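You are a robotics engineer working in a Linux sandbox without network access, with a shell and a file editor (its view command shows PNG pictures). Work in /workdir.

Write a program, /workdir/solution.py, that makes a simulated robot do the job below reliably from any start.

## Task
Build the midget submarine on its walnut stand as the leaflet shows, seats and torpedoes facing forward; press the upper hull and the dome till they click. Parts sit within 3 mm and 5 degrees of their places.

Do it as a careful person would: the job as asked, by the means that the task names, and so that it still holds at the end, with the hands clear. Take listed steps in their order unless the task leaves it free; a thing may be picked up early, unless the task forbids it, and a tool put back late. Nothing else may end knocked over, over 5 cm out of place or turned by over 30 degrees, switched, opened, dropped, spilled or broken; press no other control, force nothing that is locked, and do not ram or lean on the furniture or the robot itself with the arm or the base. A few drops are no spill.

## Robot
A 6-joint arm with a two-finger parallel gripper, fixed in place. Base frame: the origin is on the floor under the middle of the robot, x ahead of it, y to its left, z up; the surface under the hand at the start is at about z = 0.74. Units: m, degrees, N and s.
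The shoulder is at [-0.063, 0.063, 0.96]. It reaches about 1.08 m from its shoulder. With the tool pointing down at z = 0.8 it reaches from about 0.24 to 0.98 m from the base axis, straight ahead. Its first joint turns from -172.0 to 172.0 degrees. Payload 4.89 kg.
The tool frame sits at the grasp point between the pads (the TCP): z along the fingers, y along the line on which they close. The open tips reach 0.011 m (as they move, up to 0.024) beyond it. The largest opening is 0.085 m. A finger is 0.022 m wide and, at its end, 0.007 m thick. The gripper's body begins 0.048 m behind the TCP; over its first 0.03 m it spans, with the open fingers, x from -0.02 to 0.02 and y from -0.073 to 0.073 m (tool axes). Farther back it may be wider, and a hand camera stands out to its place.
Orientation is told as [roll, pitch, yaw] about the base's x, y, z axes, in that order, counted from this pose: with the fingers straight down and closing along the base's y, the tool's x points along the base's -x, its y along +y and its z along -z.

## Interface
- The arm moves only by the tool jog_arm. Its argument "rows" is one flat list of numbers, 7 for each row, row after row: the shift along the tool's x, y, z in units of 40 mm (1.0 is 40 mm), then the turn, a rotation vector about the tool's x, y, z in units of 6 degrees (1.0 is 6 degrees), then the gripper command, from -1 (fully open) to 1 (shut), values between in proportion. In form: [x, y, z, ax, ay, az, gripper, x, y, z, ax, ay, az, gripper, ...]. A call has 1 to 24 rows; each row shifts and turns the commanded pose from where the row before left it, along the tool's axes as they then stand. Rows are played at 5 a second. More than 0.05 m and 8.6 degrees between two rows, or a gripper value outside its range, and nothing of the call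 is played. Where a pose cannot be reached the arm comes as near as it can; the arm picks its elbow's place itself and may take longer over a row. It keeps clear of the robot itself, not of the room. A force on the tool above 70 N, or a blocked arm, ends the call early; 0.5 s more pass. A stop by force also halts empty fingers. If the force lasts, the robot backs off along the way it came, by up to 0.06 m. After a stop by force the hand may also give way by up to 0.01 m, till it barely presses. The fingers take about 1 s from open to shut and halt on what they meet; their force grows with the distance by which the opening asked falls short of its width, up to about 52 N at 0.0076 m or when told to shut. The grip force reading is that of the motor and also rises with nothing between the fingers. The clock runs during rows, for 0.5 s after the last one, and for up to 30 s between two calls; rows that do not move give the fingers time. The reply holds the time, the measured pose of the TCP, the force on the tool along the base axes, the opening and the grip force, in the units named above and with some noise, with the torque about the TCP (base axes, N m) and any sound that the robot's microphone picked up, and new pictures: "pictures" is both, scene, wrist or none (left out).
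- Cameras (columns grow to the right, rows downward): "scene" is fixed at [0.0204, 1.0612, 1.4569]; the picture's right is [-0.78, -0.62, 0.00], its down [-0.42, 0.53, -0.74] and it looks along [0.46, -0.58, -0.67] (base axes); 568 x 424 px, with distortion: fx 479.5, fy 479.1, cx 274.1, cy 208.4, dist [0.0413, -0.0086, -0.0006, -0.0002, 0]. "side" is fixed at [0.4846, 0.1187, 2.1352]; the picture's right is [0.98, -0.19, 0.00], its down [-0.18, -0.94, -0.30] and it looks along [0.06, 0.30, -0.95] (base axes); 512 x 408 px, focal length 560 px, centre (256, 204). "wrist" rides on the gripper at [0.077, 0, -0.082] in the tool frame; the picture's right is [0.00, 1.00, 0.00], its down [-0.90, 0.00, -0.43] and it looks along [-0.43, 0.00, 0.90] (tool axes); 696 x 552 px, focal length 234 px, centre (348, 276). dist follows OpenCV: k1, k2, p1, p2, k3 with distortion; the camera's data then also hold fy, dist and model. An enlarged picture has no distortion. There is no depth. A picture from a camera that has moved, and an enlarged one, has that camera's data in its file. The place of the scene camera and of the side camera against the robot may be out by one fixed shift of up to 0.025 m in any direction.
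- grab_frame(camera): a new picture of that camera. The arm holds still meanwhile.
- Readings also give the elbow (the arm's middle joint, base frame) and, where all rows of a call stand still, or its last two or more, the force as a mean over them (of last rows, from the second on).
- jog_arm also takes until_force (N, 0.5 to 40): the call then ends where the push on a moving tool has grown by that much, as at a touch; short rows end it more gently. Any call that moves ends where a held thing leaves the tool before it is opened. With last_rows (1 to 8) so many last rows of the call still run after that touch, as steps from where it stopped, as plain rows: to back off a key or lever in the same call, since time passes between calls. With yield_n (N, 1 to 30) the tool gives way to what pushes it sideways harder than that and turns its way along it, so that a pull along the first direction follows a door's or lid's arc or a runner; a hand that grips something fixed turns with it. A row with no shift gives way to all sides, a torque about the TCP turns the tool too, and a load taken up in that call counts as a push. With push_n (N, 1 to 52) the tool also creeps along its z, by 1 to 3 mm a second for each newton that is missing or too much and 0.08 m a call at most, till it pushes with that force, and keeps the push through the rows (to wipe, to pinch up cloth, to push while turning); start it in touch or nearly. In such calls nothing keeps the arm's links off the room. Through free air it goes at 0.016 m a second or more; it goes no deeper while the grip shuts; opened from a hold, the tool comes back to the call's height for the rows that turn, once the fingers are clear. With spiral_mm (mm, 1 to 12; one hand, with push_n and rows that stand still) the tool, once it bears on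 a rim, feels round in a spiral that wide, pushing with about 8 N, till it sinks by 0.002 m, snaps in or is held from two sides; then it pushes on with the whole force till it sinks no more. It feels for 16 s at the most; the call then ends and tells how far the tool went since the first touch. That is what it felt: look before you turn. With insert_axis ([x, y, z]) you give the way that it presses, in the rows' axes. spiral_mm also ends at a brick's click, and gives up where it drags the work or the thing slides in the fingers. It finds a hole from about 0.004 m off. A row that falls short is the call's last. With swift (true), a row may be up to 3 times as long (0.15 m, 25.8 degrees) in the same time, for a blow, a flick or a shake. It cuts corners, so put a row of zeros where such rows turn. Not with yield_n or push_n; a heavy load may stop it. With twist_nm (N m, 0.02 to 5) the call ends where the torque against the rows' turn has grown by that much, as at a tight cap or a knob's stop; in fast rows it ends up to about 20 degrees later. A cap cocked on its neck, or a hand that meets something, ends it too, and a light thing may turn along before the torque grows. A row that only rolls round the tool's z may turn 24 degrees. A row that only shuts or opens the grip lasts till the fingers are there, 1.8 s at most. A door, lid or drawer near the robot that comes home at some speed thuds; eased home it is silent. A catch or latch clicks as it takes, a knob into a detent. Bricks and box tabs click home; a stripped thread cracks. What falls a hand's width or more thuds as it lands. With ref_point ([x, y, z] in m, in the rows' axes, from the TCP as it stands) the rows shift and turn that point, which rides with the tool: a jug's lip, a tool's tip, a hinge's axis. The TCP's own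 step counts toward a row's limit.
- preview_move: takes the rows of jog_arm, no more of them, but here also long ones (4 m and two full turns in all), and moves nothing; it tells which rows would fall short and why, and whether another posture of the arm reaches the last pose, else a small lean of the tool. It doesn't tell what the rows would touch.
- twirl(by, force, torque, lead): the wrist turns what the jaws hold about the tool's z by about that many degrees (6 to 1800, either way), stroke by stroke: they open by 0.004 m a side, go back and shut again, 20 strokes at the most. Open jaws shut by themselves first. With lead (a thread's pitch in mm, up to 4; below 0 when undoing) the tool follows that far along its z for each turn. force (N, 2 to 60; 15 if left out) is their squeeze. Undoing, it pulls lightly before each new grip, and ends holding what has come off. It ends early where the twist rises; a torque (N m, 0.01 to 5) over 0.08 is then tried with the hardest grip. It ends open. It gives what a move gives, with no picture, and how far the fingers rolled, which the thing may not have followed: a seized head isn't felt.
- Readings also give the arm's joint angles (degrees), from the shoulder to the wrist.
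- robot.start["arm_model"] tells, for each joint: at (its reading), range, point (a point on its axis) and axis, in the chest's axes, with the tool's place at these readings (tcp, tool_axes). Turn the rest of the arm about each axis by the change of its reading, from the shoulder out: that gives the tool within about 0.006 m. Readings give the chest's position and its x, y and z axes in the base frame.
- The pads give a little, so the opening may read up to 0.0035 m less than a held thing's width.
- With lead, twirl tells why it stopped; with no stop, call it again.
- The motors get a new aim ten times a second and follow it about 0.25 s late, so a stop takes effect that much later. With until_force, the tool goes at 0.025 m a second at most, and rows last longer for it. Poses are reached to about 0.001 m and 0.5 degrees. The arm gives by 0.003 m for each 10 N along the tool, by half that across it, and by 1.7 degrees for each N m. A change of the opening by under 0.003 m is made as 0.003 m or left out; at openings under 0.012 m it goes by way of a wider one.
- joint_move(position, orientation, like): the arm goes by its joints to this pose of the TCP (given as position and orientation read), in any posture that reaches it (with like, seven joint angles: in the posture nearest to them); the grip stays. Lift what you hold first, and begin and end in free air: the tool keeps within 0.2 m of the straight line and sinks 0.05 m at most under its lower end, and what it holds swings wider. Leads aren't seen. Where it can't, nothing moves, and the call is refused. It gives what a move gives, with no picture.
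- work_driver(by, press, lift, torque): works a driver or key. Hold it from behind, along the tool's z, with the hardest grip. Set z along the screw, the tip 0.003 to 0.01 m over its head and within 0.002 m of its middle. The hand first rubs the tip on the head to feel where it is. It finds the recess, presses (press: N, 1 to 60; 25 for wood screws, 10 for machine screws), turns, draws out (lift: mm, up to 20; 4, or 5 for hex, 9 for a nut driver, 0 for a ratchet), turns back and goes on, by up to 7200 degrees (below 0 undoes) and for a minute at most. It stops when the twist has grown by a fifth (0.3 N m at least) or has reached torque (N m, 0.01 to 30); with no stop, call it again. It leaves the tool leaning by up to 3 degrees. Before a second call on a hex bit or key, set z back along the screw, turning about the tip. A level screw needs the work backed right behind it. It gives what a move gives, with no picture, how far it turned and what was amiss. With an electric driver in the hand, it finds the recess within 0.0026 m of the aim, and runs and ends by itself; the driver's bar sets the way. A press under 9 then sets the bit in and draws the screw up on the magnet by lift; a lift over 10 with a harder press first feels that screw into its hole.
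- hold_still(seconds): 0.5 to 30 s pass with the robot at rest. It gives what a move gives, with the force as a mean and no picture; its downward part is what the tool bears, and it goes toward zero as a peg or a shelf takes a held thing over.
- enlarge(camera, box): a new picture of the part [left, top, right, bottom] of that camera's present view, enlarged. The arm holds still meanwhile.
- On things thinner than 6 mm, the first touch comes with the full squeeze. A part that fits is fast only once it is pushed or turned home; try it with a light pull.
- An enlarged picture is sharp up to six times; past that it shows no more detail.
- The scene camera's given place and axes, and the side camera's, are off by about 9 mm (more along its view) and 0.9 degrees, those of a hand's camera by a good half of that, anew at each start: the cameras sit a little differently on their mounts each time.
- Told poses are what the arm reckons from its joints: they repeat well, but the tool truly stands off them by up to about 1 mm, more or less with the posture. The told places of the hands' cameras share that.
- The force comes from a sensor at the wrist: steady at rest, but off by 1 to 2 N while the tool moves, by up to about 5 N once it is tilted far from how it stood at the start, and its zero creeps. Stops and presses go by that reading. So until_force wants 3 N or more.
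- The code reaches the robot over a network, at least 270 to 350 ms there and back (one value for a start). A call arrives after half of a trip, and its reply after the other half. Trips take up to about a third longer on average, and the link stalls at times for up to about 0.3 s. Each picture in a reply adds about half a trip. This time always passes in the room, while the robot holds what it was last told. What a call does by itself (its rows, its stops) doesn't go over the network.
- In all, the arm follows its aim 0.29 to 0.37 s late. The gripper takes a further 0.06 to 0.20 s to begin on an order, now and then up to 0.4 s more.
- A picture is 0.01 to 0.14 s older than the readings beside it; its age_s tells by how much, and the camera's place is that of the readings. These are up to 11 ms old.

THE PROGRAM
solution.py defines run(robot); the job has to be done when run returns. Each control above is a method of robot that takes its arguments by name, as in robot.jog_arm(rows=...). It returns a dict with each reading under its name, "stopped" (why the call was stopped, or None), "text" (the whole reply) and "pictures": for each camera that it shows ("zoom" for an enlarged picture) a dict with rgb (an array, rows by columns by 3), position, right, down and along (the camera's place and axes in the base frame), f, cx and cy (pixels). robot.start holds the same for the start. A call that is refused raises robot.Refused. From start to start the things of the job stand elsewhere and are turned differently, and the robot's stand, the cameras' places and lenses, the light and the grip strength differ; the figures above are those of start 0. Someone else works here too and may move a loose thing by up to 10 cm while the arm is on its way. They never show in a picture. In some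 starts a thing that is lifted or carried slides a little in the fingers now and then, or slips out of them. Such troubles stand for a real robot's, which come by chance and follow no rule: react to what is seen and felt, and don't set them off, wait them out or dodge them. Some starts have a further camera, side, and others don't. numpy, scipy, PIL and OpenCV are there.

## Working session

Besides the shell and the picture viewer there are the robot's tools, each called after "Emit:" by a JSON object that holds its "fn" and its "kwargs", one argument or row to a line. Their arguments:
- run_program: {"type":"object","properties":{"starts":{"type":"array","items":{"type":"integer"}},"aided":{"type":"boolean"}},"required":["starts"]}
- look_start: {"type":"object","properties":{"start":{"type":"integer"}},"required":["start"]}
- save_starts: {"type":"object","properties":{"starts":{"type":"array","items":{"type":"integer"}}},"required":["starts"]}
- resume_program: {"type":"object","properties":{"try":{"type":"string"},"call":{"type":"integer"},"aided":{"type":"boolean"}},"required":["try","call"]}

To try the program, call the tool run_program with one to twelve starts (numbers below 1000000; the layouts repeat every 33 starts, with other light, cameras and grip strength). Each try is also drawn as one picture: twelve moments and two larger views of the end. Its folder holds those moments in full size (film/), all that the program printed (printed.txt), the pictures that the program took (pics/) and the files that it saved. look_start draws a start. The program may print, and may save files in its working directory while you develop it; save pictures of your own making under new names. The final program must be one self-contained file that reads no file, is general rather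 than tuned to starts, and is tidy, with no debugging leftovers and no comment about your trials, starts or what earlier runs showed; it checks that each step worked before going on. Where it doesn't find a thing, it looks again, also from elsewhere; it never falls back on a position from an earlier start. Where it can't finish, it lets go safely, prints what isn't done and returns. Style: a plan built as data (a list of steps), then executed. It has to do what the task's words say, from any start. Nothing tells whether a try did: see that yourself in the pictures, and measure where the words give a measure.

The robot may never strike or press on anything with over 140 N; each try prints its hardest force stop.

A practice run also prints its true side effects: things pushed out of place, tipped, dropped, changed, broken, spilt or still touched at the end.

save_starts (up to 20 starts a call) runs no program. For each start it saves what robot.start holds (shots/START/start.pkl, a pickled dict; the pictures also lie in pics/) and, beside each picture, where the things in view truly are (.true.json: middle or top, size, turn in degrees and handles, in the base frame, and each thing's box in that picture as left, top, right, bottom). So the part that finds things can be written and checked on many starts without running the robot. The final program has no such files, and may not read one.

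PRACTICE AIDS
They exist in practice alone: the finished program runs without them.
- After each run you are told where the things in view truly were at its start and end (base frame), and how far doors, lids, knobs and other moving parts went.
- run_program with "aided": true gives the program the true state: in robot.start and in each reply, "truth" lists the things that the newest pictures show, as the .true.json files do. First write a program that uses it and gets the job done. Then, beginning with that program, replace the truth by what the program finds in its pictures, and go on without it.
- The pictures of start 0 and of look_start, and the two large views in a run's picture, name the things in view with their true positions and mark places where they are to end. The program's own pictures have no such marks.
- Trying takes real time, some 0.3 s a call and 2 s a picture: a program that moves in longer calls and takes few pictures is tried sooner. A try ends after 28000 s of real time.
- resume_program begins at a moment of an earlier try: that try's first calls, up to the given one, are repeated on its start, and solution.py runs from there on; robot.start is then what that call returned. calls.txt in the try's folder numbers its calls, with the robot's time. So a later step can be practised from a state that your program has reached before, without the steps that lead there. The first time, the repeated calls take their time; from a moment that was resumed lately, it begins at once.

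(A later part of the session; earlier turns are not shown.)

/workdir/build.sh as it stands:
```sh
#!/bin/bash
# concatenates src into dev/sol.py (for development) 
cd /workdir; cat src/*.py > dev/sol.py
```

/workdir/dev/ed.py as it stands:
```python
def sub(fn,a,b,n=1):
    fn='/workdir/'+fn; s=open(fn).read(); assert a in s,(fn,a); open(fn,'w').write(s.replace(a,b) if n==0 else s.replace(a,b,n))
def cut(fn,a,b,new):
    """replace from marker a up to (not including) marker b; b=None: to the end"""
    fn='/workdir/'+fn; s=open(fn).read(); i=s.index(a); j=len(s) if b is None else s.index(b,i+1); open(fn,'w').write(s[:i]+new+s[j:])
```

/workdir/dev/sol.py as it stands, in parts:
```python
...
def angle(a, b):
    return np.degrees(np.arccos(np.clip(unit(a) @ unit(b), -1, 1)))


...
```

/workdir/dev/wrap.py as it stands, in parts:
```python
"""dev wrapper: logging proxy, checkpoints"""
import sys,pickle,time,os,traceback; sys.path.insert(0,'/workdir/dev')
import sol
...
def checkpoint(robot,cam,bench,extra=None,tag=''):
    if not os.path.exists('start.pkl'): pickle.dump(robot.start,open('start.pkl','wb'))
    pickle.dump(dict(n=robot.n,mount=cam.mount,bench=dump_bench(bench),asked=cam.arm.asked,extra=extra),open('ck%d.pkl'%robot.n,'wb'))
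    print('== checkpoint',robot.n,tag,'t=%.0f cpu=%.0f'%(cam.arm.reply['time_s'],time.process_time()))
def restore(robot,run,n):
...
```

Emit:
{"fn": "run_program", "kwargs": {
  "starts": [3300,3302,3303,3306,3308,3310,3314,3317,3322,3326,3329,3330]
}}

```text
start 3300: the program ran to its end; ended at 118 s after 60 calls; force stops 0; side effects: none; picture: runs/028_start3300/film.png
truly, at the start (base frame, m): lower hull middle [0.315, 0.592, 0.77], turned -45.0 degrees; blue electric motor middle [0.395, 0.797, 0.764], turned -160.0 degrees; green diesel engine middle [0.451, 0.709, 0.764], turned 129.0 degrees; cream bulkhead middle [0.482, 0.829, 0.766], turned -45.0 degrees; crew seat middle [0.349, 0.688, 0.764], turned 70.0 degrees; red battery bank middle [0.338, 0.83, 0.762], turned -11.0 degrees; cream bulkhead middle [0.433, 0.878, 0.766], turned -45.0 degrees; crew seat middle [0.274, 0.792, 0.764], turned -160.0 degrees; red battery bank middle [0.391, 0.883, 0.762], turned 142.0 degrees; conning tower middle [0.718, 0.444, 0.769], turned 26.0 degrees; silver periscope middle [0.815, 0.39, 0.785], turned -45.0 degrees; black air mast middle [0.689, 0.565, 0.772], turned 142.0 degrees; bow casing middle [0.734, 0.331, 0.756], turned -31.0 degrees; tail fin middle [0.96, 0.455, 0.748], turned -116.0 degrees; ring propeller middle [0.867, 0.414, 0.764], turned -67.0 degrees; red-nosed torpedo middle [0.584, 0.727, 0.765], turned -45.0 degrees
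truly, at the end (base frame, m): lower hull middle [0.315, 0.592, 0.77], turned -45.0 degrees; blue electric motor middle [0.395, 0.797, 0.764], turned -160.0 degrees; green diesel engine middle [0.451, 0.709, 0.764], turned 129.0 degrees; cream bulkhead middle [0.482, 0.829, 0.766], turned -45.0 degrees; crew seat middle [0.349, 0.688, 0.764], turned 70.0 degrees; red battery bank middle [0.338, 0.83, 0.762], turned -11.0 degrees; cream bulkhead middle [0.433, 0.878, 0.766], turned -45.0 degrees; crew seat middle [0.274, 0.792, 0.764], turned -160.0 degrees; red battery bank middle [0.391, 0.883, 0.762], turned 142.0 degrees; conning tower middle [0.718, 0.444, 0.769], turned 26.0 degrees; silver periscope middle [0.815, 0.39, 0.785], turned -45.0 degrees; black air mast middle [0.689, 0.565, 0.772], turned 142.0 degrees; bow casing middle [0.734, 0.331, 0.756], turned -31.0 degrees; tail fin middle [0.96, 0.455, 0.748], turned -116.0 degrees; ring propeller middle [0.867, 0.414, 0.764], turned -67.0 degrees; red-nosed torpedo middle [0.584, 0.727, 0.765], turned -45.0 degrees

start 3302: the program ran to its end; ended at 116 s after 60 calls; force stops 0; side effects: none; picture: runs/028_start3302/film.png
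truly, at the start (base frame, m): lower hull middle [0.376, 0.494, 0.77], turned -45.0 degrees; blue electric motor middle [0.52, 0.779, 0.76], turned 174.0 degrees; green diesel engine middle [0.488, 0.559, 0.764], turned 134.0 degrees; cream bulkhead middle [0.518, 0.723, 0.766], turned -45.0 degrees; crew seat middle [0.374, 0.699, 0.764], turned -19.0 degrees; red battery bank middle [0.425, 0.589, 0.762], turned 164.0 degrees; cream bulkhead middle [0.468, 0.772, 0.766], turned -45.0 degrees; crew seat middle [0.567, 0.621, 0.764], turned -112.0 degrees; red battery bank middle [0.4, 0.659, 0.762], turned -39.0 degrees; conning tower middle [0.803, 0.338, 0.769], turned 89.0 degrees; silver periscope middle [0.85, 0.284, 0.785], turned -45.0 degrees; black air mast middle [0.943, 0.353, 0.762], turned -63.0 degrees; bow casing middle [0.785, 0.244, 0.756], turned -12.0 degrees; tail fin middle [0.717, 0.331, 0.767], turned -43.0 degrees; ring propeller middle [0.847, 0.205, 0.764], turned 128.0 degrees; red-nosed torpedo middle [0.619, 0.621, 0.765], turned -45.0 degrees
truly, at the end (base frame, m): lower hull middle [0.376, 0.494, 0.77], turned -45.0 degrees; blue electric motor middle [0.52, 0.779, 0.76], turned 174.0 degrees; green diesel engine middle [0.488, 0.559, 0.764], turned 134.0 degrees; cream bulkhead middle [0.518, 0.723, 0.766], turned -45.0 degrees; crew seat middle [0.374, 0.699, 0.764], turned -19.0 degrees; red battery bank middle [0.425, 0.589, 0.762], turned 164.0 degrees; cream bulkhead middle [0.468, 0.772, 0.766], turned -45.0 degrees; crew seat middle [0.567, 0.621, 0.764], turned -112.0 degrees; red battery bank middle [0.4, 0.659, 0.762], turned -39.0 degrees; conning tower middle [0.803, 0.338, 0.769], turned 89.0 degrees; silver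 periscope middle [0.85, 0.284, 0.785], turned -45.0 degrees; black air mast middle [0.943, 0.353, 0.762], turned -63.0 degrees; bow casing middle [0.785, 0.244, 0.756], turned -12.0 degrees; tail fin middle [0.717, 0.331, 0.767], turned -43.0 degrees; ring propeller middle [0.847, 0.205, 0.764], turned 128.0 degrees; red-nosed torpedo middle [0.619, 0.621, 0.765], turned -45.0 degrees

start 3303: the program ran to its end; ended at 112 s after 60 calls; force stops 0; side effects: none; picture: runs/028_start3303/film.png
truly, at the start (base frame, m): lower hull middle [0.341, 0.6, 0.77], turned -45.0 degrees; blue electric motor middle [0.363, 0.735, 0.764], turned -66.0 degrees; green diesel engine middle [0.281, 0.796, 0.764], turned 32.0 degrees; cream bulkhead middle [0.482, 0.829, 0.766], turned -45.0 degrees; crew seat middle [0.444, 0.781, 0.764], turned 54.0 degrees; red battery bank middle [0.465, 0.725, 0.762], turned 1.0 degrees; cream bulkhead middle [0.433, 0.878, 0.766], turned -45.0 degrees; crew seat middle [0.443, 0.954, 0.751], turned 39.0 degrees; red battery bank middle [0.383, 0.813, 0.762], turned 78.0 degrees; conning tower middle [0.782, 0.23, 0.769], turned 141.0 degrees; silver periscope middle [0.815, 0.39, 0.785], turned -45.0 degrees; black air mast middle [0.794, 0.459, 0.772], turned 110.0 degrees; bow casing middle [0.918, 0.419, 0.756], turned 144.0 degrees; tail fin middle [0.896, 0.29, 0.745], turned -134.0 degrees; ring propeller middle [0.694, 0.351, 0.764], turned 9.0 degrees; red-nosed torpedo middle [0.584, 0.727, 0.765], turned -45.0 degrees
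truly, at the end (base frame, m): lower hull middle [0.341, 0.6, 0.77], turned -45.0 degrees; blue electric motor middle [0.363, 0.735, 0.764], turned -66.0 degrees; green diesel engine middle [0.281, 0.796, 0.764], turned 32.0 degrees; cream bulkhead middle [0.482, 0.829, 0.766], turned -45.0 degrees; crew seat middle [0.444, 0.781, 0.764], turned 54.0 degrees; red battery bank middle [0.465, 0.725, 0.762], turned 1.0 degrees; cream bulkhead middle [0.433, 0.878, 0.766], turned -45.0 degrees; crew seat middle [0.443, 0.954, 0.751], turned 39.0 degrees; red battery bank middle [0.383, 0.813, 0.762], turned 78.0 degrees; conning tower middle [0.782, 0.23, 0.769], turned 141.0 degrees; silver periscope middle [0.815, 0.39, 0.785], turned -45.0 degrees; black air mast middle [0.794, 0.459, 0.772], turned 110.0 degrees; bow casing middle [0.918, 0.419, 0.756], turned 144.0 degrees; tail fin middle [0.896, 0.29, 0.745], turned -134.0 degrees; ring propeller middle [0.694, 0.351, 0.764], turned 9.0 degrees; red-nosed torpedo middle [0.584, 0.727, 0.765], turned -45.0 degrees

start 3306: the program did not end by itself; ended at 72 s after 54 calls; force stops 0; side effects: none; picture: runs/028_start3306/film.png
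truly, at the start (base frame, m): lower hull middle [0.27, 0.6, 0.77], turned -45.0 degrees; blue electric motor middle [0.415, 0.746, 0.764], turned 40.0 degrees; green diesel engine middle [0.313, 0.899, 0.764], turned 93.0 degrees; cream bulkhead middle [0.412, 0.829, 0.766], turned -45.0 degrees; crew seat middle [0.281, 0.829, 0.764], turned -166.0 degrees; red battery bank middle [0.313, 0.701, 0.762], turned 79.0 degrees; cream bulkhead middle [0.362, 0.878, 0.766], turned -45.0 degrees; crew seat middle [0.326, 0.762, 0.764], turned 130.0 degrees; red battery bank middle [0.188, 0.827, 0.753], turned 18.0 degrees; conning tower middle [0.67, 0.324, 0.769], turned -83.0 degrees; silver periscope middle [0.744, 0.39, 0.785], turned -45.0 degrees; black air mast middle [0.503, 0.261, 0.762], turned 113.0 degrees; bow casing middle [0.704, 0.215, 0.755], turned 136.0 degrees; tail fin middle [0.803, 0.419, 0.767], turned 76.0 degrees; ring propeller middle [0.706, 0.434, 0.764], turned 149.0 degrees; red-nosed torpedo middle [0.513, 0.727, 0.765], turned -45.0 degrees
truly, at the end (base frame, m): lower hull middle [0.27, 0.6, 0.77], turned -45.0 degrees; blue electric motor middle [0.415, 0.746, 0.764], turned 40.0 degrees; green diesel engine middle [0.313, 0.899, 0.764], turned 93.0 degrees; cream bulkhead middle [0.412, 0.829, 0.766], turned -45.0 degrees; crew seat middle [0.281, 0.829, 0.764], turned -166.0 degrees; red battery bank middle [0.313, 0.701, 0.762], turned 79.0 degrees; cream bulkhead middle [0.362, 0.878, 0.766], turned -45.0 degrees; crew seat middle [0.326, 0.762, 0.764], turned 130.0 degrees; red battery bank middle [0.188, 0.827, 0.753], turned 18.0 degrees; conning tower middle [0.67, 0.324, 0.769], turned -83.0 degrees; silver periscope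 middle [0.744, 0.39, 0.785], turned -45.0 degrees; black air mast middle [0.503, 0.261, 0.762], turned 113.0 degrees; bow casing middle [0.704, 0.215, 0.755], turned 136.0 degrees; tail fin middle [0.803, 0.419, 0.767], turned 76.0 degrees; ring propeller middle [0.706, 0.434, 0.764], turned 149.0 degrees; red-nosed torpedo middle [0.513, 0.727, 0.765], turned -45.0 degrees

start 3308: the program ran to its end; ended at 120 s after 61 calls; force stops 0; side effects: none; picture: runs/028_start3308/film.png
truly, at the start (base frame, m): lower hull middle [0.199, 0.529, 0.77], turned -45.0 degrees; blue electric motor middle [0.275, 0.606, 0.764], turned -103.0 degrees; green diesel engine middle [0.225, 0.675, 0.764], turned -9.0 degrees; cream bulkhead middle [0.341, 0.758, 0.766], turned -45.0 degrees; crew seat middle [0.558, 0.489, 0.764], turned -151.0 degrees; red battery bank middle [0.257, 0.767, 0.762], turned 33.0 degrees; cream bulkhead middle [0.291, 0.808, 0.766], turned -45.0 degrees; crew seat middle [0.147, 0.734, 0.764], turned -33.0 degrees; red battery bank middle [0.338, 0.646, 0.762], turned 58.0 degrees; conning tower middle [0.566, 0.25, 0.769], turned -45.0 degrees; silver periscope middle [0.673, 0.32, 0.785], turned -45.0 degrees; black air mast middle [0.708, 0.344, 0.772], turned -168.0 degrees; bow casing middle [0.569, 0.328, 0.756], turned 169.0 degrees; tail fin middle [0.524, 0.354, 0.767], turned 50.0 degrees; ring propeller middle [0.597, 0.407, 0.764], turned -94.0 degrees; red-nosed torpedo middle [0.443, 0.656, 0.765], turned -45.0 degrees
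truly, at the end (base frame, m): lower hull middle [0.199, 0.529, 0.77], turned -45.0 degrees; blue electric motor middle [0.275, 0.606, 0.764], turned -103.0 degrees; green diesel engine middle [0.225, 0.675, 0.764], turned -9.0 degrees; cream bulkhead middle [0.341, 0.758, 0.766], turned -45.0 degrees; crew seat middle [0.558, 0.489, 0.764], turned -151.0 degrees; red battery bank middle [0.257, 0.767, 0.762], turned 33.0 degrees; cream bulkhead middle [0.291, 0.808, 0.766], turned -45.0 degrees; crew seat middle [0.147, 0.734, 0.764], turned -33.0 degrees; red battery bank middle [0.338, 0.646, 0.762], turned 58.0 degrees; conning tower middle [0.566, 0.25, 0.769], turned -45.0 degrees; silver periscope middle [0.673, 0.32, 0.785], turned -45.0 degrees; black air mast middle [0.708, 0.344, 0.772], turned -168.0 degrees; bow casing middle [0.569, 0.328, 0.756], turned 169.0 degrees; tail fin middle [0.524, 0.354, 0.767], turned 50.0 degrees; ring propeller middle [0.597, 0.407, 0.764], turned -94.0 degrees; red-nosed torpedo middle [0.443, 0.656, 0.765], turned -45.0 degrees

start 3310: the program ran to its end; ended at 120 s after 60 calls; force stops 0; side effects: none; picture: runs/028_start3310/film.png
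truly, at the start (base frame, m): lower hull middle [0.305, 0.564, 0.77], turned -45.0 degrees; blue electric motor middle [0.424, 0.641, 0.764], turned -11.0 degrees; green diesel engine middle [0.421, 0.721, 0.764], turned -43.0 degrees; cream bulkhead middle [0.447, 0.793, 0.766], turned -45.0 degrees; crew seat middle [0.504, 0.426, 0.764], turned -160.0 degrees; red battery bank middle [0.454, 0.683, 0.762], turned -40.0 degrees; cream bulkhead middle [0.397, 0.843, 0.766], turned -45.0 degrees; crew seat middle [0.28, 0.786, 0.764], turned 9.0 degrees; red battery bank middle [0.346, 0.795, 0.762], turned 148.0 degrees; conning tower middle [0.682, 0.443, 0.769], turned 45.0 degrees; silver periscope middle [0.779, 0.355, 0.785], turned -45.0 degrees; black air mast middle [0.752, 0.286, 0.772], turned 159.0 degrees; bow casing middle [0.413, 0.378, 0.756], turned 29.0 degrees; tail fin middle [0.67, 0.311, 0.767], turned -126.0 degrees; ring propeller middle [0.819, 0.349, 0.764], turned -47.0 degrees; red-nosed torpedo middle [0.549, 0.692, 0.765], turned -45.0 degrees
truly, at the end (base frame, m): lower hull middle [0.305, 0.564, 0.77], turned -45.0 degrees; blue electric motor middle [0.424, 0.641, 0.764], turned -11.0 degrees; green diesel engine middle [0.421, 0.721, 0.764], turned -43.0 degrees; cream bulkhead middle [0.447, 0.793, 0.766], turned -45.0 degrees; crew seat middle [0.504, 0.426, 0.764], turned -160.0 degrees; red battery bank middle [0.454, 0.683, 0.762], turned -40.0 degrees; cream bulkhead middle [0.397, 0.843, 0.766], turned -45.0 degrees; crew seat middle [0.28, 0.786, 0.764], turned 9.0 degrees; red battery bank middle [0.346, 0.795, 0.762], turned 148.0 degrees; conning tower middle [0.682, 0.443, 0.769], turned 45.0 degrees; silver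 periscope middle [0.779, 0.355, 0.785], turned -45.0 degrees; black air mast middle [0.752, 0.286, 0.772], turned 159.0 degrees; bow casing middle [0.413, 0.378, 0.756], turned 29.0 degrees; tail fin middle [0.67, 0.311, 0.767], turned -126.0 degrees; ring propeller middle [0.819, 0.349, 0.764], turned -47.0 degrees; red-nosed torpedo middle [0.549, 0.692, 0.765], turned -45.0 degrees

start 3314: the program ran to its end; ended at 121 s after 61 calls; force stops 0; side effects: none; picture: runs/028_start3314/film.png
truly, at the start (base frame, m): lower hull middle [0.27, 0.6, 0.77], turned -45.0 degrees; blue electric motor middle [0.382, 0.704, 0.764], turned 62.0 degrees; green diesel engine middle [0.297, 0.717, 0.764], turned -57.0 degrees; cream bulkhead middle [0.412, 0.829, 0.766], turned -45.0 degrees; crew seat middle [0.278, 0.858, 0.764], turned -56.0 degrees; red battery bank middle [0.385, 0.849, 0.762], turned -50.0 degrees; cream bulkhead middle [0.362, 0.878, 0.766], turned -45.0 degrees; crew seat middle [0.307, 0.888, 0.764], turned 39.0 degrees; red battery bank middle [0.202, 0.836, 0.754], turned 113.0 degrees; conning tower middle [0.637, 0.321, 0.769], turned -45.0 degrees; silver periscope middle [0.744, 0.39, 0.785], turned -45.0 degrees; black air mast middle [0.825, 0.407, 0.772], turned -63.0 degrees; bow casing middle [0.712, 0.238, 0.756], turned -176.0 degrees; tail fin middle [0.602, 0.4, 0.767], turned -31.0 degrees; ring propeller middle [0.786, 0.487, 0.764], turned 144.0 degrees; red-nosed torpedo middle [0.513, 0.727, 0.765], turned -45.0 degrees
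truly, at the end (base frame, m): lower hull middle [0.27, 0.6, 0.77], turned -45.0 degrees; blue electric motor middle [0.382, 0.704, 0.764], turned 62.0 degrees; green diesel engine middle [0.297, 0.717, 0.764], turned -57.0 degrees; cream bulkhead middle [0.412, 0.829, 0.766], turned -45.0 degrees; crew seat middle [0.278, 0.858, 0.764], turned -56.0 degrees; red battery bank middle [0.385, 0.849, 0.762], turned -50.0 degrees; cream bulkhead middle [0.362, 0.878, 0.766], turned -45.0 degrees; crew seat middle [0.307, 0.888, 0.764], turned 39.0 degrees; red battery bank middle [0.202, 0.836, 0.754], turned 113.0 degrees; conning tower middle [0.637, 0.321, 0.769], turned -45.0 degrees; silver periscope middle [0.744, 0.39, 0.785], turned -45.0 degrees; black air mast middle [0.825, 0.407, 0.772], turned -63.0 degrees; bow casing middle [0.712, 0.238, 0.756], turned -176.0 degrees; tail fin middle [0.602, 0.4, 0.767], turned -31.0 degrees; ring propeller middle [0.786, 0.487, 0.764], turned 144.0 degrees; red-nosed torpedo middle [0.513, 0.727, 0.765], turned -45.0 degrees

start 3317: the program ran to its end; ended at 120 s after 61 calls; force stops 0; side effects: none; picture: runs/028_start3317/film.png
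truly, at the start (base frame, m): lower hull middle [0.235, 0.494, 0.77], turned -45.0 degrees; blue electric motor middle [0.215, 0.774, 0.752], turned 161.0 degrees; green diesel engine middle [0.358, 0.834, 0.753], turned -74.0 degrees; cream bulkhead middle [0.376, 0.723, 0.766], turned -45.0 degrees; crew seat middle [0.337, 0.731, 0.764], turned 104.0 degrees; red battery bank middle [0.329, 0.66, 0.762], turned 148.0 degrees; cream bulkhead middle [0.327, 0.772, 0.766], turned -45.0 degrees; crew seat middle [0.347, 0.579, 0.764], turned -129.0 degrees; red battery bank middle [0.26, 0.624, 0.762], turned 102.0 degrees; conning tower middle [0.601, 0.215, 0.769], turned -45.0 degrees; silver periscope middle [0.709, 0.284, 0.785], turned -45.0 degrees; black air mast middle [0.8, 0.245, 0.762], turned 176.0 degrees; bow casing middle [0.456, 0.144, 0.749], turned -35.0 degrees; tail fin middle [0.607, 0.383, 0.767], turned -147.0 degrees; ring propeller middle [0.673, 0.303, 0.764], turned -153.0 degrees; red-nosed torpedo middle [0.478, 0.621, 0.765], turned -45.0 degrees
truly, at the end (base frame, m): lower hull middle [0.235, 0.494, 0.77], turned -45.0 degrees; blue electric motor middle [0.215, 0.774, 0.752], turned 161.0 degrees; green diesel engine middle [0.358, 0.834, 0.753], turned -74.0 degrees; cream bulkhead middle [0.376, 0.723, 0.766], turned -45.0 degrees; crew seat middle [0.337, 0.731, 0.764], turned 104.0 degrees; red battery bank middle [0.329, 0.66, 0.762], turned 148.0 degrees; cream bulkhead middle [0.327, 0.772, 0.766], turned -45.0 degrees; crew seat middle [0.347, 0.579, 0.764], turned -129.0 degrees; red battery bank middle [0.26, 0.624, 0.762], turned 102.0 degrees; conning tower middle [0.601, 0.215, 0.769], turned -45.0 degrees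; silver periscope middle [0.709, 0.284, 0.785], turned -45.0 degrees; black air mast middle [0.8, 0.245, 0.762], turned 176.0 degrees; bow casing middle [0.456, 0.144, 0.749], turned -35.0 degrees; tail fin middle [0.607, 0.383, 0.767], turned -147.0 degrees; ring propeller middle [0.673, 0.303, 0.764], turned -153.0 degrees; red-nosed torpedo middle [0.478, 0.621, 0.765], turned -45.0 degrees

start 3322: the program ran to its end; ended at 182 s after 92 calls; force stops 0; side effects: none; picture: runs/028_start3322/film.png
truly, at the start (base frame, m): lower hull middle [0.251, 0.548, 0.77], turned 136.0 degrees; blue electric motor middle [0.387, 0.569, 0.764], turned -44.0 degrees; green diesel engine middle [0.39, 0.706, 0.764], turned 160.0 degrees; cream bulkhead middle [0.447, 0.723, 0.766], turned -45.0 degrees; crew seat middle [0.253, 0.735, 0.751], turned -67.0 degrees; red battery bank middle [0.313, 0.75, 0.762], turned 88.0 degrees; cream bulkhead middle [0.397, 0.772, 0.766], turned -45.0 degrees; crew seat middle [0.313, 0.622, 0.764], turned 138.0 degrees; red battery bank middle [0.483, 0.629, 0.762], turned 159.0 degrees; conning tower middle [0.735, 0.352, 0.769], turned -77.0 degrees; silver periscope middle [0.779, 0.284, 0.785], turned -45.0 degrees; black air mast middle [0.888, 0.314, 0.772], turned -60.0 degrees; bow casing middle [0.681, 0.261, 0.756], turned 120.0 degrees; tail fin middle [0.848, 0.205, 0.762], turned -15.0 degrees; ring propeller middle [0.844, 0.361, 0.764], turned 170.0 degrees; red-nosed torpedo middle [0.549, 0.621, 0.765], turned -45.0 degrees
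truly, at the end (base frame, m): lower hull middle [0.251, 0.548, 0.77], turned 136.0 degrees; blue electric motor middle [0.387, 0.569, 0.764], turned -44.0 degrees; green diesel engine middle [0.39, 0.706, 0.764], turned 160.0 degrees; cream bulkhead middle [0.447, 0.723, 0.766], turned -45.0 degrees; crew seat middle [0.253, 0.735, 0.751], turned -67.0 degrees; red battery bank middle [0.313, 0.75, 0.762], turned 88.0 degrees; cream bulkhead middle [0.397, 0.772, 0.766], turned -45.0 degrees; crew seat middle [0.313, 0.622, 0.764], turned 138.0 degrees; red battery bank middle [0.483, 0.629, 0.762], turned 159.0 degrees; conning tower middle [0.735, 0.352, 0.769], turned -77.0 degrees; silver periscope middle [0.779, 0.284, 0.785], turned -45.0 degrees; black air mast middle [0.888, 0.314, 0.772], turned -60.0 degrees; bow casing middle [0.681, 0.261, 0.756], turned 120.0 degrees; tail fin middle [0.848, 0.205, 0.762], turned -15.0 degrees; ring propeller middle [0.844, 0.361, 0.764], turned 170.0 degrees; red-nosed torpedo middle [0.549, 0.621, 0.765], turned -45.0 degrees

start 3326: the program ran to its end; ended at 183 s after 102 calls; force stops 0; side effects: none; picture: runs/028_start3326/film.png
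truly, at the start (base frame, m): lower hull middle [0.27, 0.6, 0.77], turned -45.0 degrees; blue electric motor middle [0.336, 0.953, 0.758], turned -79.0 degrees; green diesel engine middle [0.293, 0.812, 0.764], turned 169.0 degrees; cream bulkhead middle [0.412, 0.829, 0.766], turned -45.0 degrees; crew seat middle [0.297, 0.73, 0.764], turned 120.0 degrees; red battery bank middle [0.419, 0.721, 0.762], turned 6.0 degrees; cream bulkhead middle [0.362, 0.878, 0.766], turned -45.0 degrees; crew seat middle [0.211, 0.865, 0.75], turned -66.0 degrees; red battery bank middle [0.366, 0.648, 0.762], turned 22.0 degrees; conning tower middle [0.678, 0.294, 0.769], turned -49.0 degrees; silver periscope middle [0.744, 0.39, 0.785], turned -45.0 degrees; black air mast middle [0.788, 0.393, 0.772], turned 55.0 degrees; bow casing middle [0.837, 0.385, 0.756], turned -115.0 degrees; tail fin middle [0.63, 0.418, 0.767], turned -66.0 degrees; ring propeller middle [0.751, 0.345, 0.764], turned -58.0 degrees; red-nosed torpedo middle [0.513, 0.727, 0.765], turned -45.0 degrees
truly, at the end (base frame, m): lower hull middle [0.27, 0.6, 0.77], turned -45.0 degrees; blue electric motor middle [0.336, 0.953, 0.758], turned -79.0 degrees; green diesel engine middle [0.293, 0.812, 0.764], turned 169.0 degrees; cream bulkhead middle [0.412, 0.829, 0.766], turned -45.0 degrees; crew seat middle [0.297, 0.73, 0.764], turned 120.0 degrees; red battery bank middle [0.419, 0.721, 0.762], turned 6.0 degrees; cream bulkhead middle [0.362, 0.878, 0.766], turned -45.0 degrees; crew seat middle [0.211, 0.865, 0.75], turned -66.0 degrees; red battery bank middle [0.366, 0.648, 0.762], turned 22.0 degrees; conning tower middle [0.678, 0.294, 0.769], turned -49.0 degrees; silver periscope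 middle [0.744, 0.39, 0.785], turned -45.0 degrees; black air mast middle [0.788, 0.393, 0.772], turned 55.0 degrees; bow casing middle [0.837, 0.385, 0.756], turned -115.0 degrees; tail fin middle [0.63, 0.418, 0.767], turned -66.0 degrees; ring propeller middle [0.751, 0.345, 0.764], turned -58.0 degrees; red-nosed torpedo middle [0.513, 0.727, 0.765], turned -45.0 degrees

start 3329: the program did not end by itself; ended at 75 s after 54 calls; force stops 0; side effects: none; picture: runs/028_start3329/film.png
truly, at the start (base frame, m): lower hull middle [0.305, 0.494, 0.77], turned -45.0 degrees; blue electric motor middle [0.454, 0.598, 0.764], turned 93.0 degrees; green diesel engine middle [0.308, 0.74, 0.764], turned -114.0 degrees; cream bulkhead middle [0.447, 0.723, 0.766], turned -45.0 degrees; crew seat middle [0.373, 0.622, 0.764], turned -15.0 degrees; red battery bank middle [0.32, 0.655, 0.762], turned 69.0 degrees; cream bulkhead middle [0.397, 0.772, 0.766], turned -45.0 degrees; crew seat middle [0.39, 0.56, 0.764], turned 26.0 degrees; red battery bank middle [0.392, 0.818, 0.762], turned -1.0 degrees; conning tower middle [0.799, 0.196, 0.769], turned -146.0 degrees; silver periscope middle [0.779, 0.284, 0.785], turned -45.0 degrees; black air mast middle [0.911, 0.298, 0.772], turned 88.0 degrees; bow casing middle [0.678, 0.305, 0.756], turned 118.0 degrees; tail fin middle [0.656, 0.239, 0.767], turned -108.0 degrees; ring propeller middle [0.667, 0.204, 0.756], turned -135.0 degrees; red-nosed torpedo middle [0.549, 0.621, 0.765], turned -45.0 degrees
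truly, at the end (base frame, m): lower hull middle [0.305, 0.494, 0.77], turned -45.0 degrees; blue electric motor middle [0.454, 0.598, 0.764], turned 93.0 degrees; green diesel engine middle [0.308, 0.74, 0.764], turned -114.0 degrees; cream bulkhead middle [0.447, 0.723, 0.766], turned -45.0 degrees; crew seat middle [0.373, 0.622, 0.764], turned -15.0 degrees; red battery bank middle [0.32, 0.655, 0.762], turned 69.0 degrees; cream bulkhead middle [0.397, 0.772, 0.766], turned -45.0 degrees; crew seat middle [0.39, 0.56, 0.764], turned 26.0 degrees; red battery bank middle [0.392, 0.818, 0.762], turned -1.0 degrees; conning tower middle [0.799, 0.196, 0.769], turned -146.0 degrees; silver periscope middle [0.779, 0.284, 0.785], turned -45.0 degrees; black air mast middle [0.911, 0.298, 0.772], turned 88.0 degrees; bow casing middle [0.678, 0.305, 0.756], turned 118.0 degrees; tail fin middle [0.656, 0.239, 0.767], turned -108.0 degrees; ring propeller middle [0.667, 0.204, 0.756], turned -135.0 degrees; red-nosed torpedo middle [0.549, 0.621, 0.765], turned -45.0 degrees

start 3330: the program did not end by itself; ended at 80 s after 54 calls; force stops 0; side effects: none; picture: runs/028_start3330/film.png
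truly, at the start (base frame, m): lower hull middle [0.305, 0.635, 0.77], turned -45.0 degrees; blue electric motor middle [0.381, 0.715, 0.764], turned -124.0 degrees; green diesel engine middle [0.31, 0.781, 0.764], turned -114.0 degrees; cream bulkhead middle [0.447, 0.864, 0.766], turned -45.0 degrees; crew seat middle [0.276, 0.915, 0.753], turned 12.0 degrees; red battery bank middle [0.381, 0.969, 0.762], turned -83.0 degrees; cream bulkhead middle [0.397, 0.914, 0.766], turned -45.0 degrees; crew seat middle [0.362, 0.809, 0.764], turned -42.0 degrees; red battery bank middle [0.421, 0.774, 0.762], turned 76.0 degrees; conning tower middle [0.866, 0.475, 0.769], turned -168.0 degrees; silver periscope middle [0.779, 0.426, 0.785], turned -45.0 degrees; black air mast middle [0.605, 0.447, 0.772], turned 159.0 degrees; bow casing middle [0.685, 0.471, 0.756], turned 104.0 degrees; tail fin middle [0.75, 0.295, 0.767], turned -3.0 degrees; ring propeller middle [0.826, 0.362, 0.764], turned 122.0 degrees; red-nosed torpedo middle [0.549, 0.762, 0.765], turned -45.0 degrees
truly, at the end (base frame, m): lower hull middle [0.305, 0.635, 0.77], turned -45.0 degrees; blue electric motor middle [0.381, 0.715, 0.764], turned -124.0 degrees; green diesel engine middle [0.31, 0.781, 0.764], turned -114.0 degrees; cream bulkhead middle [0.447, 0.864, 0.766], turned -45.0 degrees; crew seat middle [0.276, 0.915, 0.753], turned 12.0 degrees; red battery bank middle [0.381, 0.969, 0.762], turned -83.0 degrees; cream bulkhead middle [0.397, 0.914, 0.766], turned -45.0 degrees; crew seat middle [0.362, 0.809, 0.764], turned -42.0 degrees; red battery bank middle [0.421, 0.774, 0.762], turned 76.0 degrees; conning tower middle [0.866, 0.475, 0.769], turned -168.0 degrees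; silver periscope middle [0.779, 0.426, 0.785], turned -45.0 degrees; black air mast middle [0.605, 0.447, 0.772], turned 159.0 degrees; bow casing middle [0.685, 0.471, 0.756], turned 104.0 degrees; tail fin middle [0.75, 0.295, 0.767], turned -3.0 degrees; ring propeller middle [0.826, 0.362, 0.764], turned 122.0 degrees; red-nosed torpedo middle [0.549, 0.762, 0.765], turned -45.0 degrees
```

```bash
cd /workdir/runs; for r in 3300 3302 3306 3322 3329; do echo == $r; tail -n 25 028_start$r/log.txt | cut -c1-220; cat 028_start$r/printed.txt | tail -5; done
```

```text
== 3300
    align whole #60: t[ 0.55  0.31 -0.  ] r[-0.    0.    0.22] sup 0.83 len 1470
  stock taken t=118 cpu=38
== checkpoint 60 before nameplate t=118 cpu=38
Traceback (most recent call last):
  File "solution.py", line 7, in run
    if not RUN: return sol.run(Proxy(robot))
                       ~~~~~~~^^^^^^^^^^^^^^
  File "/workdir/dev/sol.py", line 2382, in run
    left = builder.build()
  File "/workdir/dev/sol.py", line 2264, in build
    self.advance(step)
    ~~~~~~~~~~~~^^^^^^
  File "/workdir/dev/wrap.py", line 121, in adv2
    checkpoint(s.arm.robot,s.scout.camera,s.bench,{k:s.bench.things.index(t) for k,t in s.done.items()},'before '+step.label); adv(s,step,*a)
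                                                                                                                               ~~~^^^^^^^^^^^
  File "/workdir/dev/sol.py", line 2281, in advance
    self.scout.examine(part)
    ~~~~~~~~~~~~~~~~~~^^^^^^
  File "/workdir/dev/sol.py", line 1933, in examine
    for count in (2, 4, 4, 4)[angle(thing.pose[:3, 2], Z) > 10 and thing.kind.axle is not X:]:
                 ~~~~~~~~~~~~^^^^^^^^^^^^^^^^^^^^^^^^^^^^^^^^^^^^^^^^^^^^^^^^^^^^^^^^^^^^^^^^
TypeError: slice indices must be integers or None or have an __index__ method
== 3302
    align whole #60: t[1.8 3.  0. ] r[-0.    0.   -0.04] sup 0.84 len 1443
  stock taken t=116 cpu=37
== checkpoint 60 before nameplate t=116 cpu=37
Traceback (most recent call last):
  File "solution.py", line 7, in run
    if not RUN: return sol.run(Proxy(robot))
                       ~~~~~~~^^^^^^^^^^^^^^
  File "/workdir/dev/sol.py", line 2382, in run
    left = builder.build()
  File "/workdir/dev/sol.py", line 2264, in build
    self.advance(step)
    ~~~~~~~~~~~~^^^^^^
  File "/workdir/dev/wrap.py", line 121, in adv2
    checkpoint(s.arm.robot,s.scout.camera,s.bench,{k:s.bench.things.index(t) for k,t in s.done.items()},'before '+step.label); adv(s,step,*a)
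                                                                                                                               ~~~^^^^^^^^^^^
  File "/workdir/dev/sol.py", line 2281, in advance
    self.scout.examine(part)
    ~~~~~~~~~~~~~~~~~~^^^^^^
  File "/workdir/dev/sol.py", line 1933, in examine
    for count in (2, 4, 4, 4)[angle(thing.pose[:3, 2], Z) > 10 and thing.kind.axle is not X:]:
                 ~~~~~~~~~~~~^^^^^^^^^^^^^^^^^^^^^^^^^^^^^^^^^^^^^^^^^^^^^^^^^^^^^^^^^^^^^^^^
TypeError: slice indices must be integers or None or have an __index__ method
== 3306
== 3322
  press 9 0.0:5 0.0:8 0.0:3 -0.0:1
  in -0.1 t[ 0.13  0.29 -0.08] r[ 0.   -0.02  0.38] #85
    align whole #92: t[-0.29 -0.09 -0.  ] r[0.   0.   0.02] sup 0.83 len 574
    square nameplate #92: t[ 0.03  0.23 -0.04] r[-0.    0.    0.06] sup 0.79 len 153
  RESULT nameplate square t[ 0.03  0.23 -0.04] r[-0.    0.    0.06] 0.79/153
== checkpoint 92 before lower hull t=182 cpu=46
Traceback (most recent call last):
  File "solution.py", line 7, in run
    if not RUN: return sol.run(Proxy(robot))
                       ~~~~~~~^^^^^^^^^^^^^^
  File "/workdir/dev/sol.py", line 2382, in run
    left = builder.build()
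  File "/workdir/dev/sol.py", line 2264, in build
    self.advance(step)
    ~~~~~~~~~~~~^^^^^^
  File "/workdir/dev/wrap.py", line 121, in adv2
    checkpoint(s.arm.robot,s.scout.camera,s.bench,{k:s.bench.things.index(t) for k,t in s.done.items()},'before '+step.label); adv(s,step,*a)
                                                                                                                               ~~~^^^^^^^^^^^
  File "/workdir/dev/sol.py", line 2281, in advance
    self.scout.examine(part)
    ~~~~~~~~~~~~~~~~~~^^^^^^
  File "/workdir/dev/sol.py", line 1933, in examine
    for count in (2, 4, 4, 4)[angle(thing.pose[:3, 2], Z) > 10 and thing.kind.axle is not X:]:
                 ~~~~~~~~~~~~^^^^^^^^^^^^^^^^^^^^^^^^^^^^^^^^^^^^^^^^^^^^^^^^^^^^^^^^^^^^^^^^
TypeError: slice indices must be integers or None or have an __index__ method
== 3329
```

```bash
cd /workdir/runs; ls -la 028_start3306 | head -30; cat 028_start3306/printed.txt; tail -3 028_start3306/calls.txt; dmesg 2>/dev/null | tail; free -m; cat /sys/fs/cgroup/memory.max /sys/fs/cgroup/memory.peak /sys/fs/cgroup/memory.events 2>/dev/null; nproc; df -h /workdir | tail -1
```

```text
total 1280
drwxr-xr-x  4 agent agent    4096 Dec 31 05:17 .
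drwxr-xr-x 57 agent agent    4096 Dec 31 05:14 ..
-rw-r--r--  1 agent agent     957 Jan  1  1970 calls.txt
drwxr-xr-x  2 agent agent    4096 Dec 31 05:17 film
-rw-r--r--  1 agent agent 1258154 Jan  1  1970 film.png
-rw-r--r--  1 agent agent       0 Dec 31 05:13 log.txt
drwxr-xr-x  2 agent agent    4096 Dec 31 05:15 pics
-rw-r--r--  1 agent agent       0 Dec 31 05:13 printed.txt
-rw-r--r--  1 agent agent   23076 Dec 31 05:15 shots.pkl
-rw-r--r--  1 agent agent     577 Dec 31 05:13 solution.py
52 70.8 s jog_arm
53 71.1 s enlarge
54 71.5 s enlarge
               total        used        free      shared  buff/cache   available
Mem:            3984         342        3590          13         275        3642
Swap:              0           0           0
2
/dev/vda        252G  5.6G   76G   7% /
```

```bash
cd /workdir/dev; cat data.py; python - <<'EOF'
from ed import *
sub('src/80_scout.py','''        for count in (2, 4, 4, 4)[angle(thing.pose[:3, 2], Z) > 10 and thing.kind.axle is not X:]:
''','''        tipped = angle(thing.pose[:3, 2], Z) > 10 and thing.kind.axle is not X
        for count in (4, 4, 4) if tipped else (2, 4, 4, 4):
''')
sub('dev/wrap.py',"'t=%.0f cpu=%.0f'%(cam.arm.reply['time_s'],time.process_time()))","'t=%.0f cpu=%.0f mem=%d'%(cam.arm.reply['time_s'],time.process_time(),resource.getrusage(0).ru_maxrss/1024))")
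sub('dev/wrap.py',"import sys,pickle,","import resource,sys,pickle,")
EOF
../build.sh; cat ../runs/028_start3326/log.txt | cut -c1-200 | head -30
```

```text
import sys,pickle,time,glob; sys.path.insert(0,'/workdir/dev')
from sol import *
from tools import sheet
np.set_printoptions(suppress=True,precision=2,linewidth=170)
def unpack(d,mount=CAMERA_MOUNT,cast=None):
    p=dict(rgb=cv2.imdecode(d['png'],1),f=d['f'],cx=d['centre'][0]+.5,cy=d['centre'][1]+.5,right=X,down=Y,along=Z,position=X)
    v=View(p,d.get('cast',cast)); v.pose,v.tool,v.opening=d['tool']@mount,d['tool'],d['opening']; v.screens=[(gripper(round(v.opening)),v.tool)]; return v
def load(run):
    L=pickle.load(open(f'/workdir/runs/{run}/log.pkl','rb'))
    cast=unpack(L['wide'][2]).cast
    for k in ('wide','close','views'):
        if k in L: L[k]=[unpack(d,L.get('mount',CAMERA_MOUNT),cast) for d in L[k]]
    return L
def dots(im,q,c=(255,0,255)):
    q=np.round(q).astype(int); ok=(q[:,0]>=0)&(q[:,1]>=0)&(q[:,0]<im.shape[1])&(q[:,1]<im.shape[0]); im[q[ok,1],q[ok,0]]=c; return im
def loadcal(run):
    import os
    L=load(run); fn=f'/workdir/runs/{run}/cal.pkl'
    if not os.path.exists(fn): pickle.dump(calibrate(L['wide'],L['close'],L['rough']),open(fn,'wb'))
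    L['mount'],L['mat']=pickle.load(open(fn,'rb'))
    for v in L['wide']+L['close']+L['views']: v.pose=v.tool@L['mount']
    return L
def crop(v,c,span_,n=200,shapes=(),gamma=.75):
    z=unit(c-v.eye); x=unit(np.cross(z,Z if abs(z[2])<.97 else Y)); R=np.array([x,np.cross(z,x),z]).T; f=n*np.linalg.norm(c-v.eye)/span_
    K=lambda f,c:np.array([[f,0,c[0]],[0,f,c[1]],[0,0,1]]); cc=np.array([n/2-.5]*2)
    im=cv2.warpPerspective(v.rgb,K(v.f,v.centre)@v.pose[:3,:3].T@R@np.linalg.inv(K(f,cc)),(n,n),flags=cv2.INTER_CUBIC|cv2.WARP_INVERSE_MAP)
    im=(255*(im/255.)**gamma).astype('u1')
    for (sh,T),col in zip(shapes,[(255,0,255),(255,255,0),(0,255,255)]*9):
        P=(carry(T,sh.outline(carry(inverse(T),v.eye),span_/n*3).points)-v.eye)@R; dots(im,P[:,:2]/P[:,2:]*f+cc,col)
    return im
def seeing(views,c,n=4,margin=20):
    vs=[v for v in views if v.shows(v.project(c),margin)]
    return sorted(vs,key=lambda v:np.linalg.norm(v.eye-c)/v.f)[:n]
import json
NAMES={'lower hull':lower_hull,'blue electric motor':motor,'green diesel engine':engine,'cream bulkhead':bulkhead,'crew seat':seat,'red battery bank':battery,'conning tower':tower,'silver periscope':periscope,'black air mast':mast,'bow casing':casing,'tail fin':fin,'ring propeller':propeller,'red-nosed torpedo':torpedo}
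def truth(k):
    T={}
    for fn in glob.glob(f'/workdir/shots/{k%33}/pics/*.true.json'):
        for t in json.load(open(fn))['things']: T[(t['name'],tuple(t['centre']))]=t
    return list(T.values())
def plot(x,y,n=300,equal=False):
    x,y=np.asarray(x,float),np.asarray(y,float)
    im=np.full((n,n,3),255,'u1'); fx=lambda a:int(10+(a-x.min())/(np.ptp(x)+1e-9)*(n-20)); fy=lambda b:int(n-20-(b-y.min())/(np.ptp(y)+1e-9)*(n-40))
    cv2.line(im,(fx(0),0),(fx(0),n),(200,200,200)); cv2.line(im,(0,fy(0)),(n,fy(0)),(200,200,200))
    for a,b in zip(x,y): cv2.circle(im,(fx(a),fy(b)),2,(0,0,200),-1)
    cv2.putText(im,'x %.2f..%.2f y %.2f..%.2f'%(x.min(),x.max(),y.min(),y.max()),(5,n-4),0,.4,(200,0,0)); cv2.rectangle(im,(0,0),(n-1,n-1),(0,0,0)); return im
KINDS={k.name:k for k in INVENTORY}
def unpickle_all(fn):
    out=[]
    with open(fn,'rb') as f:
        while True:
            try: out.append(pickle.load(f))
            except EOFError: return out
class Shots:
    def __init__(s,run):
        s.dir=f'/workdir/runs/{run}'; s.meta={d['n']:d for d in unpickle_all(s.dir+'/shots.pkl')}
        s.files={int(f.split('/')[-1].split('_')[0]):f for f in glob.glob(s.dir+'/pics/*_zoom.png')}
        s.files=dict(zip(sorted(s.meta),[s.files[k] for k in sorted(s.files)][-len(s.meta):])); s.off=0
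    def __getitem__(s,n):
        d=s.meta[n]; p=dict(rgb=cv2.imread(s.files[n-s.off])[...,::-1].copy(),f=d['f'],cx=d['centre'][0]+.5,cy=d['centre'][1]+.5,right=X,down=Y,along=Z,position=X)
        v=View(p,d['cast']); v.pose,v.tool,v.opening,v.n=d['tool']@d['mount'],d['tool'],d['opening'],n
        v.screens=[(gripper(round(v.opening)),v.tool)]+([(KINDS[d['load'][0]].shape,d['load'][1])] if d.get('load') else []); return v
    @property
    def fits(s): return unpickle_all(s.dir+'/fits.pkl')
def over(v,shapes,gamma=.7,spacing=None):
    im=(255*(v.rgb/255.)**gamma).astype('u1')
    for (sh,T),col in zip(shapes,[(255,0,255),(255,255,0),(0,255,255)]*9):
        P=carry(T,sh.outline(carry(inverse(T),v.eye),spacing or 4*np.linalg.norm(carry(T,sh.middle)-v.eye)/v.f).points); q=v.project(P)
        for d in ((0,0),(1,0),(0,1),(1,1)): dots(im,q+d,col)
    return im
def rel(ref,T):
    D=inverse(ref)@T; return 't%s r%s'%(D[:3,3].round(2),np.degrees(spin_vector(D)).round(2))
    align whole #60: t[ 0.32 -0.    0.  ] r[0.   0.   0.12] sup 0.08 len 1341
nameplate: the stand is not where it should be
    align whole #102: t[ 0.51 -0.14 -0.  ] r[-0.    0.   -0.06] sup 0.70 len 1494
  stock taken t=182 cpu=48
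== checkpoint 102 before nameplate t=182 cpu=48
Traceback (most recent call last):
  File "solution.py", line 7, in run
    if not RUN: return sol.run(Proxy(robot))
                       ~~~~~~~^^^^^^^^^^^^^^
  File "/workdir/dev/sol.py", line 2382, in run
    left = builder.build()
  File "/workdir/dev/sol.py", line 2264, in build
    self.advance(step)
    ~~~~~~~~~~~~^^^^^^
  File "/workdir/dev/wrap.py", line 121, in adv2
    checkpoint(s.arm.robot,s.scout.camera,s.bench,{k:s.bench.things.index(t) for k,t in s.done.items()},'before '+step.label); adv(s,step,*a)
                                                                                                                               ~~~^^^^^^^^^^^
  File "/workdir/dev/sol.py", line 2281, in advance
    self.scout.examine(part)
    ~~~~~~~~~~~~~~~~~~^^^^^^
  File "/workdir/dev/sol.py", line 1933, in examine
    for count in (2, 4, 4, 4)[angle(thing.pose[:3, 2], Z) > 10 and thing.kind.axle is not X:]:
                 ~~~~~~~~~~~~^^^^^^^^^^^^^^^^^^^^^^^^^^^^^^^^^^^^^^^^^^^^^^^^^^^^^^^^^^^^^^^^
TypeError: slice indices must be integers or None or have an __index__ method
```

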